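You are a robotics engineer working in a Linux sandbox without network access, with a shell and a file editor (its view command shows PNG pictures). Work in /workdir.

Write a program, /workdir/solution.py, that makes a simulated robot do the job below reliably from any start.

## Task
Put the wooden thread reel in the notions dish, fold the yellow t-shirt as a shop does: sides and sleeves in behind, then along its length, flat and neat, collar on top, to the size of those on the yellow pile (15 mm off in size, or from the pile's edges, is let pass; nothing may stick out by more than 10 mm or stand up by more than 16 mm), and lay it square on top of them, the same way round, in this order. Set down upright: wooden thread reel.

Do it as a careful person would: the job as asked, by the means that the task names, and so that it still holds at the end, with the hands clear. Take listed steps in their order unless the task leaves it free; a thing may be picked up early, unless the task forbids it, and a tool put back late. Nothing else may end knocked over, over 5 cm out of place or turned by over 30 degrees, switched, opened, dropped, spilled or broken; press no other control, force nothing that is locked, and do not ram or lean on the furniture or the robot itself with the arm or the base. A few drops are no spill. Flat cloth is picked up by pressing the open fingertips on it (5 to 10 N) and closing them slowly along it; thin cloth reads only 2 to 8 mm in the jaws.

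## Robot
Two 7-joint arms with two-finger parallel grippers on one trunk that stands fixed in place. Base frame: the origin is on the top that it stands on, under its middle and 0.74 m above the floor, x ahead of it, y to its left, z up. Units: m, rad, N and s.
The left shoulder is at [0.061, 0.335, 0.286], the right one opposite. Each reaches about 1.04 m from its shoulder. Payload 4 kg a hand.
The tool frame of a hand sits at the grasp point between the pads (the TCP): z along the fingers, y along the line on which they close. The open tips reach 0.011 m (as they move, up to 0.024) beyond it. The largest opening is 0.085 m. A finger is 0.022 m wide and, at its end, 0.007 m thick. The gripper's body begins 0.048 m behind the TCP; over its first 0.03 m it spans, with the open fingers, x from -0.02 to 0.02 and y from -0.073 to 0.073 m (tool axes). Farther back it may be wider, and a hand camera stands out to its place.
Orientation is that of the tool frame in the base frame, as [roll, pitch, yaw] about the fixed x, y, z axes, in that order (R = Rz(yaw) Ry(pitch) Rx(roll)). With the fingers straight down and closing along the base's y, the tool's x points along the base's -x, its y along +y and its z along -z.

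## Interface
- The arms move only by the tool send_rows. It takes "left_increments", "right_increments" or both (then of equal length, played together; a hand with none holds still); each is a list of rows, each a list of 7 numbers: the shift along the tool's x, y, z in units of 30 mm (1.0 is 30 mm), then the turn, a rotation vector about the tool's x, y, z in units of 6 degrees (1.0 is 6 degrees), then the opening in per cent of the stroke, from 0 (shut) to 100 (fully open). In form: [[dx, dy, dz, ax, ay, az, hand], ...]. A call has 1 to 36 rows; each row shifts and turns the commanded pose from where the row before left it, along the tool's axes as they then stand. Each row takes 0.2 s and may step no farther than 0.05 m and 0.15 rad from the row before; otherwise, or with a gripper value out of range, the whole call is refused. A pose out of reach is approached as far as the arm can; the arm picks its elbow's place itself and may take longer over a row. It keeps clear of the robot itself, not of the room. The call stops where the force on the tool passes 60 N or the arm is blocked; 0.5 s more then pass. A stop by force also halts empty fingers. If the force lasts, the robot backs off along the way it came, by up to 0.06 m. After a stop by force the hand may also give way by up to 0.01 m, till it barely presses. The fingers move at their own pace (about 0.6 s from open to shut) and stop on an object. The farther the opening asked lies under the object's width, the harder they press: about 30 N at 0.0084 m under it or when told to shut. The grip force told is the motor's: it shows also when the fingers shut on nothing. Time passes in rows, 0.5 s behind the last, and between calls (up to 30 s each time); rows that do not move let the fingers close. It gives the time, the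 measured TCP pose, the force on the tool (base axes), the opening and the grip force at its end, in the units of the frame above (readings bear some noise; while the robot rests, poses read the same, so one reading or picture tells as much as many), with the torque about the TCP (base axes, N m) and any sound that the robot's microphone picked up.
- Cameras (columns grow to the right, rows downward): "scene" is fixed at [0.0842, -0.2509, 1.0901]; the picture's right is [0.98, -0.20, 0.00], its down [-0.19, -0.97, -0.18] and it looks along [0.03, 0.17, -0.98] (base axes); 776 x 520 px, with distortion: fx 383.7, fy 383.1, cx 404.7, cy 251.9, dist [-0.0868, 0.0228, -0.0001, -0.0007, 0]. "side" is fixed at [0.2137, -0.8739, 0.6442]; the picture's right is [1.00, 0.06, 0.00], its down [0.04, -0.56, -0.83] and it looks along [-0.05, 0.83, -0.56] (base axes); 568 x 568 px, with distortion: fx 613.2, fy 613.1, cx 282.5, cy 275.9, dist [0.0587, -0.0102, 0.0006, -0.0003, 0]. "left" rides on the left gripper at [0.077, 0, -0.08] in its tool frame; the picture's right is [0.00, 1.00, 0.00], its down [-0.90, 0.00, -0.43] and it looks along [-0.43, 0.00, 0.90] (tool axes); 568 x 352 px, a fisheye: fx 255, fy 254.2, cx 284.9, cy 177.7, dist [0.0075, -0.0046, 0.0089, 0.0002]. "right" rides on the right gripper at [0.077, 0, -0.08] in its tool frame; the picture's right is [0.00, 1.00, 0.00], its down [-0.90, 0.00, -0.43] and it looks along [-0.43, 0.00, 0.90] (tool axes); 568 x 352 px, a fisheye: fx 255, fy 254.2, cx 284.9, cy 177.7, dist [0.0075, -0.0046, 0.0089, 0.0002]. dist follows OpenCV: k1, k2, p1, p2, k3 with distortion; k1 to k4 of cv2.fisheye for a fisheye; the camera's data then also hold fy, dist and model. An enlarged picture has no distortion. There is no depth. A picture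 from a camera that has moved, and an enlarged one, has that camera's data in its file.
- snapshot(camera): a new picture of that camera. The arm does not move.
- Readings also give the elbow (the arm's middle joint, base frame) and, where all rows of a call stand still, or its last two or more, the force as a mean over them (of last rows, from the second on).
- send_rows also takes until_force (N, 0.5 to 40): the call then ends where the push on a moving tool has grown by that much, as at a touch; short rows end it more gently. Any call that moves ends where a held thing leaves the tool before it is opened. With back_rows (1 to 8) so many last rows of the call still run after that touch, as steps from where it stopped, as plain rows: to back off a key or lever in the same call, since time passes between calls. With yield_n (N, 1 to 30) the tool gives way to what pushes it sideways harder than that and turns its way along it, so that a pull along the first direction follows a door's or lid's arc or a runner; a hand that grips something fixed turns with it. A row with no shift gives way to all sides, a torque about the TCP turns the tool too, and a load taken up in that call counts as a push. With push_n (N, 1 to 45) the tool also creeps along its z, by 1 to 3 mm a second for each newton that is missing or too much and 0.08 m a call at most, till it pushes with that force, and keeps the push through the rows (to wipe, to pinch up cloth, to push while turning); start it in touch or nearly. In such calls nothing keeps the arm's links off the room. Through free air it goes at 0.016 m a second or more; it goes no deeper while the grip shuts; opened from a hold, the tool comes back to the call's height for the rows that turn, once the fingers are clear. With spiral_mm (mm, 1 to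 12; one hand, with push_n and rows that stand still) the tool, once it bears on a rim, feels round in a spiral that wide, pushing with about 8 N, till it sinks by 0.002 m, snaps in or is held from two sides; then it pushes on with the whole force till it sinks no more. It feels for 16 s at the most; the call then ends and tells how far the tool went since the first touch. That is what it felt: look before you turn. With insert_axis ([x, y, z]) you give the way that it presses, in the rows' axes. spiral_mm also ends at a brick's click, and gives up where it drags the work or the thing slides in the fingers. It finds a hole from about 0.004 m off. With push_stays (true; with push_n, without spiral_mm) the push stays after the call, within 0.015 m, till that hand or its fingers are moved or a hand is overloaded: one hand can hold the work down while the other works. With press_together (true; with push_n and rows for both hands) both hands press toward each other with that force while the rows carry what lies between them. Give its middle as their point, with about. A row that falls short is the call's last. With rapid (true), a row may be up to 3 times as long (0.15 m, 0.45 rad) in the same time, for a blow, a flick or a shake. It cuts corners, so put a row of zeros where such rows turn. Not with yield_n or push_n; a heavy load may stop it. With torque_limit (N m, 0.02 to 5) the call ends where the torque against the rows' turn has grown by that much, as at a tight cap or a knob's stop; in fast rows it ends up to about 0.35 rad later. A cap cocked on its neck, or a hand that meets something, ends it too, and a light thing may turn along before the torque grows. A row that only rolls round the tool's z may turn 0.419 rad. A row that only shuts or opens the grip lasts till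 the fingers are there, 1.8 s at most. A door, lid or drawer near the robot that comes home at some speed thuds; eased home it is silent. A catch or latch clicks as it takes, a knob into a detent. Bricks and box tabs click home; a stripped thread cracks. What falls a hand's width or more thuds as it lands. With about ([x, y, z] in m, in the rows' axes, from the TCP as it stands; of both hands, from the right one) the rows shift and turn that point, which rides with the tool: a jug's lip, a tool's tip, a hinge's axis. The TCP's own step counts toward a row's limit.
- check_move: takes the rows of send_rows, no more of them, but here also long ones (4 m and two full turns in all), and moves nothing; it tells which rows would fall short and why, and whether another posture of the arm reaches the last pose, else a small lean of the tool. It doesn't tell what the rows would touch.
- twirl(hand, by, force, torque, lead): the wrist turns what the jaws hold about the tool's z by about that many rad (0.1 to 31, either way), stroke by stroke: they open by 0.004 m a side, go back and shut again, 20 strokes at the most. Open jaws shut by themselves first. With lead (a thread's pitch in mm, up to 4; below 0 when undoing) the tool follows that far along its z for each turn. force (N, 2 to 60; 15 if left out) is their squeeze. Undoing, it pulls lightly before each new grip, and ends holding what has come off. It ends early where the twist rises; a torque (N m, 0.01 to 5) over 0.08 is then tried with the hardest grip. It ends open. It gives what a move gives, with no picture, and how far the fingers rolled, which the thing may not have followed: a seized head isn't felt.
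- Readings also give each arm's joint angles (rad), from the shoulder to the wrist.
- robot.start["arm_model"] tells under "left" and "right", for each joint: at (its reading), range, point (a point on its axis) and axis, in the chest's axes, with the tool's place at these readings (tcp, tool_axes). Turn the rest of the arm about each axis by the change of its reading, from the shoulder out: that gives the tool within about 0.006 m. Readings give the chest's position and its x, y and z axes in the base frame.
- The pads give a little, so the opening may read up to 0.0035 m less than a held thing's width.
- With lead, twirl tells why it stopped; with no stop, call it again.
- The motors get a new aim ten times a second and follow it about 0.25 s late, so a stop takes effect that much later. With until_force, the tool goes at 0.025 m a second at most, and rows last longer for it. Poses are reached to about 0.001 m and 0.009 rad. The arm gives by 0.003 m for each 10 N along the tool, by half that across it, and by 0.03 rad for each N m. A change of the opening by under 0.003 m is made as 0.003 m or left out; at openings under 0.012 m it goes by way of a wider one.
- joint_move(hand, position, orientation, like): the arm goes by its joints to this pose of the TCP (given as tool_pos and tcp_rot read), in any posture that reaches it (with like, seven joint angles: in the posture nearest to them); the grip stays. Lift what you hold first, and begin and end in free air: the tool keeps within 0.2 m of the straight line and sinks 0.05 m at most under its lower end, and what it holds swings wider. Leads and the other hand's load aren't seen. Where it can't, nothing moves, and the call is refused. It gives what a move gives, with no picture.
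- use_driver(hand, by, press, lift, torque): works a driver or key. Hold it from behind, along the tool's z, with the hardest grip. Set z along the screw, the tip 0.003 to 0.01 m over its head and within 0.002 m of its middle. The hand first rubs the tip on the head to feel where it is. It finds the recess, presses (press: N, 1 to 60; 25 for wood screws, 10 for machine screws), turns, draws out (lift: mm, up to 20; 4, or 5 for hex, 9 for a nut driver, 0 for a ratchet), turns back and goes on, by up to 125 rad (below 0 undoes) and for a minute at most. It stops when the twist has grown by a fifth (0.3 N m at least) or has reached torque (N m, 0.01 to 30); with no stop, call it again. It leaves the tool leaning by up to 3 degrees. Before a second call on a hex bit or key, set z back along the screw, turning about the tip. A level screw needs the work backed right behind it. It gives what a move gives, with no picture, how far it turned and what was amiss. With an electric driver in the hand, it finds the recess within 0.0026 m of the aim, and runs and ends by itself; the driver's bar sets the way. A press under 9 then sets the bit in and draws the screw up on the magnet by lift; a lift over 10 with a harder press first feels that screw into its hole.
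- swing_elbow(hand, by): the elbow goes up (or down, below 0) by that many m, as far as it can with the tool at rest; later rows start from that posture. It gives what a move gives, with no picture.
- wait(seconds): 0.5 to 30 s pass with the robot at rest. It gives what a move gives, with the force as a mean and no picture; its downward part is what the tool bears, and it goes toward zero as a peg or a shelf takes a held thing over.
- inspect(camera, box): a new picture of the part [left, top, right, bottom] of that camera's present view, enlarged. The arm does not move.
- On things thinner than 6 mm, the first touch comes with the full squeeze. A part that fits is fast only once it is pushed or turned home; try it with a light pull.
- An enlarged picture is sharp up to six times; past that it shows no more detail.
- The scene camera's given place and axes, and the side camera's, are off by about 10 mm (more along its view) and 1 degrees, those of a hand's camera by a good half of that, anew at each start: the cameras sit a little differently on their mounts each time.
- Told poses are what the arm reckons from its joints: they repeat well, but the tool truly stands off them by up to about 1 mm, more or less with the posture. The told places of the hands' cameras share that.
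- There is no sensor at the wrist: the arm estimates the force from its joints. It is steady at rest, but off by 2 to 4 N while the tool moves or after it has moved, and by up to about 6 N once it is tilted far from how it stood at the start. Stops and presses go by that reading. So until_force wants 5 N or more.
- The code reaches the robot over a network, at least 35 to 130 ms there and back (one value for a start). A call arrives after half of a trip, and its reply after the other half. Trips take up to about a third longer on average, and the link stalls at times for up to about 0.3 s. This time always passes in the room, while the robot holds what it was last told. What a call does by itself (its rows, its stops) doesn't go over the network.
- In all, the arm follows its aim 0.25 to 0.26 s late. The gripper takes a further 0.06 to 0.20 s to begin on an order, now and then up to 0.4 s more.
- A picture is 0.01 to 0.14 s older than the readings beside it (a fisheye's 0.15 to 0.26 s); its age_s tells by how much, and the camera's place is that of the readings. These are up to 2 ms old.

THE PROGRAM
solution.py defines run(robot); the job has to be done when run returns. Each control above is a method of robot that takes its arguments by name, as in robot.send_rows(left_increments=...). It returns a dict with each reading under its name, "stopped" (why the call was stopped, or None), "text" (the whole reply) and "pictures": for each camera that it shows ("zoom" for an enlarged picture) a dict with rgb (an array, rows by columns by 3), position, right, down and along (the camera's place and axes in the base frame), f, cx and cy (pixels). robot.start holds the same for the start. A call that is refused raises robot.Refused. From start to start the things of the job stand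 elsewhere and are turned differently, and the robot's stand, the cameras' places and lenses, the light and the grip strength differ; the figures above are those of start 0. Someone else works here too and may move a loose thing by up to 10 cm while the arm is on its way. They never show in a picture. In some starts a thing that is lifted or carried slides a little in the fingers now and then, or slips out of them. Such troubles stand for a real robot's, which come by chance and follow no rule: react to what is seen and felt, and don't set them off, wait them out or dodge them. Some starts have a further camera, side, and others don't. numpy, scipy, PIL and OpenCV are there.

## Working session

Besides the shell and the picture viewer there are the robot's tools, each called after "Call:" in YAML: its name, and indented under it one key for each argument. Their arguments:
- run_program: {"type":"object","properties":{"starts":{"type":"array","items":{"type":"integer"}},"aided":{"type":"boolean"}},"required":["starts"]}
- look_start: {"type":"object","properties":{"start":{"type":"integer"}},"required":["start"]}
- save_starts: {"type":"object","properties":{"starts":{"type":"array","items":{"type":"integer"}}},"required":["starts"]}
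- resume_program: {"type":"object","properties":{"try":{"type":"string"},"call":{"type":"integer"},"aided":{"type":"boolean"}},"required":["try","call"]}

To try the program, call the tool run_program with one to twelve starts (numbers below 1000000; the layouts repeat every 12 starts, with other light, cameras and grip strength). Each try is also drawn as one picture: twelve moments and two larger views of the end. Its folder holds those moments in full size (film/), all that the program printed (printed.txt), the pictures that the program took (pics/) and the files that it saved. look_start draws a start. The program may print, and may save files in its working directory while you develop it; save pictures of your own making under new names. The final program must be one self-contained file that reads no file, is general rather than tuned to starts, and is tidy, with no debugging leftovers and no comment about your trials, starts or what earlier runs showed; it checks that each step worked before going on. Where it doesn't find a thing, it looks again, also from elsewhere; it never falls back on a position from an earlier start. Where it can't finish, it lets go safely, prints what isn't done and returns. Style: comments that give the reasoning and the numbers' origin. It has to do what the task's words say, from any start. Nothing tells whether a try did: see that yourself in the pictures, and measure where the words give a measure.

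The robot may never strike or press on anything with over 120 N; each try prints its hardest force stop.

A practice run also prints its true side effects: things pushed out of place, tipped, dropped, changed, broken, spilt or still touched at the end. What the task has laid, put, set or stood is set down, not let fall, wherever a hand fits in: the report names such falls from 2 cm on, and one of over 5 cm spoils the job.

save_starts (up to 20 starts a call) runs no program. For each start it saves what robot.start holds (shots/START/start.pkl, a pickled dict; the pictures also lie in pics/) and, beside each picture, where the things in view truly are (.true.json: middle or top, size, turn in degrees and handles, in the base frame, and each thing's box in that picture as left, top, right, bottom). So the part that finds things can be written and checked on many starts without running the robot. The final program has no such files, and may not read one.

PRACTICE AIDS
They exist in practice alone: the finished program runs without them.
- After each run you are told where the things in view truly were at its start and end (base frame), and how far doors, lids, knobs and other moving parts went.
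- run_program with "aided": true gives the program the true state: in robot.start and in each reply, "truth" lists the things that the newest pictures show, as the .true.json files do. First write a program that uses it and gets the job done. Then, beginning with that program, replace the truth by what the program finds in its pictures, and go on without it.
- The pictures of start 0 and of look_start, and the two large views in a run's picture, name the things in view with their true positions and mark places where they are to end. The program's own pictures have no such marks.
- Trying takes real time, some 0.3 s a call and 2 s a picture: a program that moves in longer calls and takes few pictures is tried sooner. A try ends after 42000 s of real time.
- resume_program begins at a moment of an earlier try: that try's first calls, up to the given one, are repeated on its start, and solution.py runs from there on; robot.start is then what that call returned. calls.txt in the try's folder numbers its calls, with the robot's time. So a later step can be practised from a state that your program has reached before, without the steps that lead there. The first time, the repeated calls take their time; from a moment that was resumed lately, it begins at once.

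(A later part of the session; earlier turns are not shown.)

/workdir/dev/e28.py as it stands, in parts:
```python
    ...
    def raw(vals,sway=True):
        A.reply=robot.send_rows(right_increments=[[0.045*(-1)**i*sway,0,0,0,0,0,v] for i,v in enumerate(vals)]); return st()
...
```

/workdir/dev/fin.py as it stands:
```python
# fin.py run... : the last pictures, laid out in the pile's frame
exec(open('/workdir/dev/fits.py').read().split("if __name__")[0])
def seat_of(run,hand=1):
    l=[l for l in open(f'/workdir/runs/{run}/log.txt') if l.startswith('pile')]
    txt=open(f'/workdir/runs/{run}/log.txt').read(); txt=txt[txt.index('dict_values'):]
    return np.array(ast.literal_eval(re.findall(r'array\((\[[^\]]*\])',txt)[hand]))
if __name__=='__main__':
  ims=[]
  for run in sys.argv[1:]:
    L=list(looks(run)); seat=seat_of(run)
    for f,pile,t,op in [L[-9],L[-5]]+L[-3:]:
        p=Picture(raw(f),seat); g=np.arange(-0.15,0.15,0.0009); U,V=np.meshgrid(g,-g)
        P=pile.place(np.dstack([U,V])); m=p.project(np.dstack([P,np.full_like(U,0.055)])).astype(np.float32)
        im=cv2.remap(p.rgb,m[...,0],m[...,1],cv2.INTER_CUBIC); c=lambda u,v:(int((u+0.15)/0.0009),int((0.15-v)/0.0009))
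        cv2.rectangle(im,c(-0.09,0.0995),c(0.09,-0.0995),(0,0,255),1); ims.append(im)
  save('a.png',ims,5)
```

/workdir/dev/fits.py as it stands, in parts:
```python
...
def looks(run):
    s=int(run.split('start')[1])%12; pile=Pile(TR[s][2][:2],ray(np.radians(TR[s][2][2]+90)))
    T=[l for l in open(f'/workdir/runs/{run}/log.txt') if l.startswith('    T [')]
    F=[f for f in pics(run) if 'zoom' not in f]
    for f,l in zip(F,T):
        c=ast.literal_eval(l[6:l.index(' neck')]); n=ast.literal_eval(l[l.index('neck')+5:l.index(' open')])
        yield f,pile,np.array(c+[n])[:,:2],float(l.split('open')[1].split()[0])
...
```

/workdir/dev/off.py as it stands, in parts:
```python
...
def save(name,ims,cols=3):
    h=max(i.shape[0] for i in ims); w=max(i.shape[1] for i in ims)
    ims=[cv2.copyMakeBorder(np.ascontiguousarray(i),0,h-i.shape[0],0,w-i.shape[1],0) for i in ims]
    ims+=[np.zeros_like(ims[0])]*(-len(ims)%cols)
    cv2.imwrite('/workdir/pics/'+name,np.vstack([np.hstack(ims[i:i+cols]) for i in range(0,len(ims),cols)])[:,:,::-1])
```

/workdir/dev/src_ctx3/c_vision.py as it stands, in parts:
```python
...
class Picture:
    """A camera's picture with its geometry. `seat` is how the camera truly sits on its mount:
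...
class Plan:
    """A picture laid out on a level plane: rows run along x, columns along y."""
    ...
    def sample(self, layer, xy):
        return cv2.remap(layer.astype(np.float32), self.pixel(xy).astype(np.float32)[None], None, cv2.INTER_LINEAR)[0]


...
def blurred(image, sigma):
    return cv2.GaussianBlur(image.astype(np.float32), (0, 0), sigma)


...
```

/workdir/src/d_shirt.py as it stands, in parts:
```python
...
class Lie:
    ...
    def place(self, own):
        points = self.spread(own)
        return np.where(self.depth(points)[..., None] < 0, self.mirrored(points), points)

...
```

View /workdir/pics/a.png

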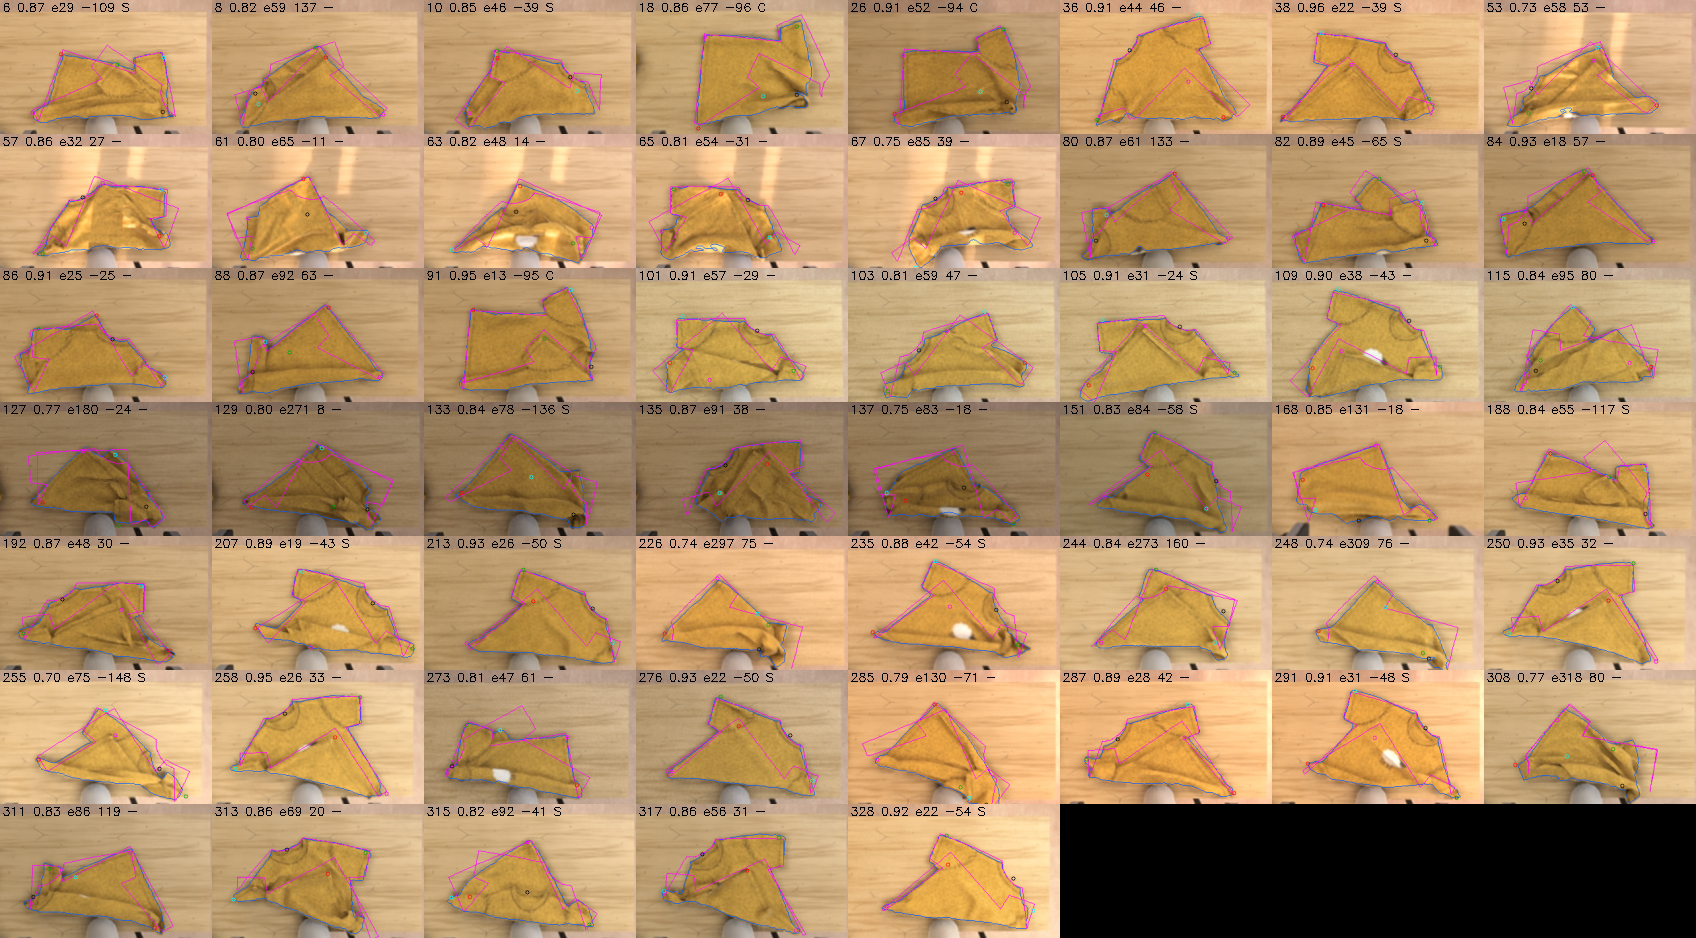

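```bash
cd /workdir; cat dev/height.py; cat > dev/t3.py <<'E'
exec(open('/workdir/dev/fin.py').read().split("if __name__=='__main__':\n  ims")[0])
import time
def relief(pictures, low, high, levels, res=0.0015):
    costs=[]
    for z in levels:
        grains=[]
        for picture in pictures:
            light=np.log(Plan(picture,low,high,z,res).rgb[...,:2].mean(2)+5)
            grain=blurred(light,0.8)-blurred(light,3)
            grains.append(grain/np.sqrt(blurred(grain**2,3)+0.004**2))
        costs.append(blurred(np.var(grains,0),4))
    costs=np.array(costs); k=np.clip(costs.argmin(0),1,len(levels)-2)
    a,b,c=(np.take_along_axis(costs,(k+d)[None],0)[0] for d in (-1,0,1))
    return levels[k]+np.clip((a-c)/(2*(a+c-2*b)+1e-9),-1,1)*(levels[1]-levels[0]), b
ims=[]
for run in ('031_start19','031_start20','031_start22'):
    L=list(looks(run)); seat=seat_of(run); pile=L[0][1]
    for grp in (L[-11:-7],L[-7:-3],L[-3:]):
        P=[Picture(raw(g[0]),seat) for g in grp]; t=time.time()
        h,c=relief(P,pile.middle-0.14,pile.middle+0.14,np.arange(0.03,0.1,0.003)); plan=Plan(P[0],pile.middle-0.14,pile.middle+0.14,0.06,0.0015)
        g=np.arange(-0.12,0.12,0.0015); U,V=np.meshgrid(g,-g); W=pile.place(np.dstack([U,V])).reshape(-1,2)
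        H=plan.sample(h,W).reshape(U.shape); C=plan.sample(c,W).reshape(U.shape); ins=(abs(U)<0.08)&(abs(V)<0.09)
        ok=ins&(C<0.3)
        print(run,np.percentile(H[ok],(5,50,90,99,100)).round(4),round(ok.sum()/ins.sum(),2),np.percentile(C[ins],(50,90)).round(2),round(time.time()-t,1))
        im=cv2.applyColorMap(np.clip((H-0.04)/0.045*255,0,255).astype(np.uint8),cv2.COLORMAP_TURBO)[:,:,::-1].copy(); im[C>0.3]//=3; ims.append(im)
save('a.png',ims,9)
E
python3 dev/t3.py
```

```text
exec(open('/workdir/dev/off.py').read())
def heights(pictures,low,high,zs,res=0.001,win=4):
    best=None; costs=[]
    greys=[p.rgb.astype(np.float32).mean(2) for p in pictures]
    for z in zs:
        ims=[]
        for p,g in zip(pictures,greys):
            pl=Plan(p,low,high,z,res); w=np.log(pl.warp(g)+5); w=cv2.GaussianBlur(w,(0,0),1.0)-cv2.GaussianBlur(w,(0,0),4); 
            ims.append(w/np.sqrt(cv2.GaussianBlur(w*w,(0,0),win)+1e-5))
        n=len(ims); s=sum(ims); c=(s*s-sum(i*i for i in ims))/(n*(n-1))
        costs.append(cv2.GaussianBlur(c,(0,0),win))
    costs=np.array(costs); return np.array(zs)[costs.argmax(0)],costs.max(0),pl
if __name__=='__main__':
    run=sorted(glob.glob('/workdir/runs/*'))[-1].split('/')[-1]; f=pics(run,'right'); n=int(sys.argv[1]); f=f[-4*n:]; m=np.array([0.218,0.117]); ims=[]; tops=[]
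    for k in range(n):
        P=[pic(x) for x in f[4*k:4*k+4]]; h,c,pl=heights(P,m-0.15,m+0.15,np.arange(-0.008,0.09,0.0015))
        z0=np.median(h[(h<0.012)&(c>0.5)]); h=h-z0
        inner=np.linalg.norm(np.dstack([pl.x,pl.y])-m,axis=2)<0.085
        print(round(z0,4),np.percentile(h[inner],(10,50,90)).round(3))
        col=cv2.applyColorMap(np.clip((h-0.04)/0.04*255,0,255).astype(np.uint8),cv2.COLORMAP_JET)[:,:,::-1].copy(); col[c<0.25]=0
        ims.append(cv2.resize(col[::-1,::-1],(400,400),interpolation=0)); tops.append(cv2.resize(Plan(P[0],m-0.15,m+0.15,0.06,0.001).rgb[::-1,::-1],(400,400)))
    save('a.png',ims+tops,n)
031_start19 [0.0506 0.0661 0.0768 0.0811 0.0829] 0.93 [0.13 0.24] 0.4
031_start19 [0.049  0.0601 0.0669 0.0696 0.0789] 0.94 [0.13 0.24] 0.3
031_start19 [0.0467 0.0577 0.0655 0.0689 0.0897] 0.96 [0.13 0.22] 0.2
031_start20 [0.0473 0.0692 0.0766 0.0826 0.0841] 0.96 [0.09 0.22] 0.3
031_start20 [0.0483 0.0616 0.0697 0.0733 0.0739] 0.96 [0.08 0.2 ] 0.3
031_start20 [0.0459 0.0584 0.0667 0.0701 0.071 ] 0.97 [0.13 0.23] 0.2
031_start22 [0.0497 0.0647 0.0716 0.0772 0.079 ] 0.94 [0.13 0.26] 0.3
031_start22 [0.0469 0.0569 0.0629 0.0649 0.0656] 0.98 [0.09 0.17] 0.3
031_start22 [0.0491 0.0594 0.0656 0.0678 0.0818] 0.98 [0.08 0.18] 0.2
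```

View /workdir/pics/a.png

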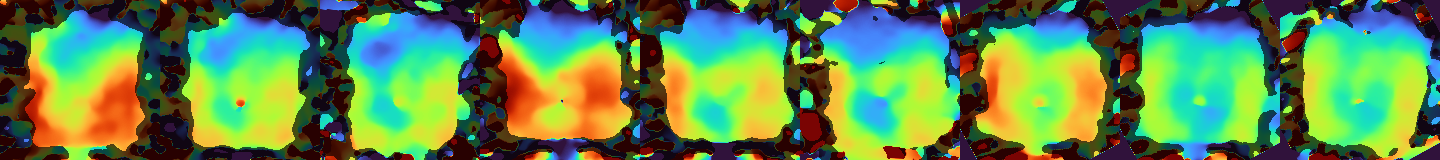

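```bash
cd /workdir; grep -B7 -A2 "^CHECK" runs/031_start12/log.txt | cut -c1-330; grep -h -A4 "the force on the tool changed" runs/031_start12/log.txt | head -6 | cut -c1-200; grep -c CHECK runs/031_*/log.txt | tr '\n' ' '; awk '/STEP far/{p=1} p' runs/031_start19/log.txt | grep -v '^    T' | head -24 | cut -c1-100
```

```text
    R [0.307, -0.047, 0.544] F[1.5, 0.0, -0.1] gap 5.6 gf 17.1 q[0.49, 0.16, -0.5, 0.93, 0.11, 1.93, -0.94]
[275.6 r2513] go 18 rows {} arrived=True 
    R [0.311, -0.639, 0.084] F[3.9, 0.6, 1.8] gap 5.6 gf 17.1 q[-0.66, 0.54, 0.31, 1.99, -0.26, 0.65, 1.14]
STEP across
[278.5 r2547] go 8 rows {} arrived=True 
    L [0.311, -0.138, 0.305] F[-1.0, 0.5, 1.2] gap 85.1 gf 0.1 q[1.07, 0.55, -0.01, 1.13, 0.0, 1.47, -1.08]
    T [[0.324, -0.621, 0.049], [0.345, -0.549, 0.004], [0.309, -0.379, 0.006], [0.373, -0.418, 0.005]] neck [0.198, -0.353, 0.041] open 0.37 top 0.08 [[0.156, -0.346, 0.027], [0.278, -0.641, 0.056], [0.356, -0.63, 0.038], [0.319, -0.382, 0.009]]
CHECK left hand would fall short: row 15, 16 (row 15: the arm would meet the other arm; short by 0.017 m and 0.07 rad; no clear posture reaches the last pose from here; it does with the tool turned by [-0.436, 0.297, 0.0] rad about the base axes)
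STEP MISHAP a hand does not get to its place
[281.0 r2576] go 5 rows {} arrived=True 
[34.1 r29] go 2 rows {'until_force': 10} arrived=False stopped in row 2 (left hand): the force on the tool changed by as much as was asked; the commanded pose now lies on the row's line, as far along 
    >> stopped in row 2 (left hand): the force on the tool changed by as much as was asked; the commanded pose now lies on the row's line, as far along as the tool got
    L [0.211, 0.326, 0.07] F[-0.1, 0.0, 3.1] gap 64.8 gf 0.7 q[0.2, 0.47, 0.2, 2.42, -0.1, 0.65, 0.16]
STEP MISHAP stopped in row 2 (left hand): the force on the tool changed by as much as was asked; the commanded pose now lies on the row's line, as far along as the tool got
[36.3 r31] go 8 rows {} arrived=True 
    L [0.245, 0.323, 0.154] F[0.1, -0.5, 0.4] gap 77.3 gf 0.0 q[0.23, 0.27, 0.22, 2.23, -0.04, 1.04, 0.09]
runs/031_start12/log.txt:1 runs/031_start13/log.txt:0 runs/031_start14/log.txt:0 runs/031_start15/log.txt:0 runs/031_start16/log.txt:0 runs/031_start17/log.txt:0 runs/031_start18/log.txt:0 runs/031_start19/log.txt:0 runs/031_start20/log.txt:0 runs/031_start21/log.txt:0 runs/031_start22/log.txt:0 runs/031_start23/log.txt:0 STEP far
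flaps [np.float64(0.04446638028023128), np.float64(0.09145727132943532)]
[310.3 r2809] go 21 rows {} arrived=True 
    L [0.292, -0.08, 0.024] F[1.1, 2.5, 8.4] gap 38.9 gf 1.1 q[0.95, 0.77, -0.16, 1.76, 0.18, 0.62, 
    R [0.397, -0.292, 0.024] F[0.4, 0.6, 7.9] gap 38.9 gf 1.1 q[0.13, 0.61, 0.04, 2.21, -0.07, 0.34,
[312.1 r2831] go 6 rows {} arrived=True 
    L [0.291, -0.081, 0.026] F[-1.8, -0.7, 8.3] gap 2.3 gf 41.2 q[0.95, 0.77, -0.16, 1.76, 0.18, 0.6
    R [0.396, -0.292, 0.026] F[-1.1, -1.0, 8.3] gap 1.6 gf 26.8 q[0.14, 0.6, 0.04, 2.21, -0.07, 0.34
REPINCH [0.0016]
[314.2 r2856] go 7 rows {} arrived=True 
    R [0.392, -0.293, 0.024] F[-0.4, 0.9, 7.6] gap 38.9 gf 1.5 q[0.14, 0.6, 0.04, 2.22, -0.08, 0.32,
[316.0 r2885] go 6 rows {} arrived=True 
    R [0.392, -0.293, 0.026] F[-0.7, -1.2, 9.5] gap 4.3 gf 25.9 q[0.13, 0.59, 0.04, 2.23, -0.08, 0.3
[321.2 r2956] go 19 rows {} arrived=True 
    L [0.344, -0.089, 0.036] F[1.0, 1.1, 0.6] gap 2.0 gf 41.0 q[0.84, 0.81, -0.22, 1.62, 0.24, 0.74,
    R [0.307, -0.319, 0.037] F[0.0, 1.0, 0.9] gap 4.0 gf 25.5 q[0.1, 0.49, 0.08, 2.48, -0.17, 0.2, -
[323.2 r2979] go 7 rows {} arrived=True 
    L [0.313, -0.088, 0.096] F[1.1, -0.2, -2.6] gap 26.5 gf 0.0 q[0.86, 0.68, -0.25, 1.65, 0.21, 0.8
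    R [0.277, -0.32, 0.097] F[0.1, -0.8, -0.7] gap 25.6 gf 0.2 q[0.14, 0.24, 0.13, 2.48, -0.08, 0.46
STEP length
[327.4 r2983] go 18 rows {} arrived=True 
    L [0.422, 0.201, 0.283] F[0.4, 0.9, -0.4] gap 85.1 gf 0.1 q[0.44, 0.21, 0.13, 1.7, -0.04, 1.23, 
    R [0.3, -0.31, 0.363] F[0.6, 0.0, -0.3] gap 85.1 gf 0.1 q[0.33, -0.18, 0.2, 1.84, 0.04, 1.48, -0
strip 0.3846340080968169 [0.164, 0.166, 0.165]
```

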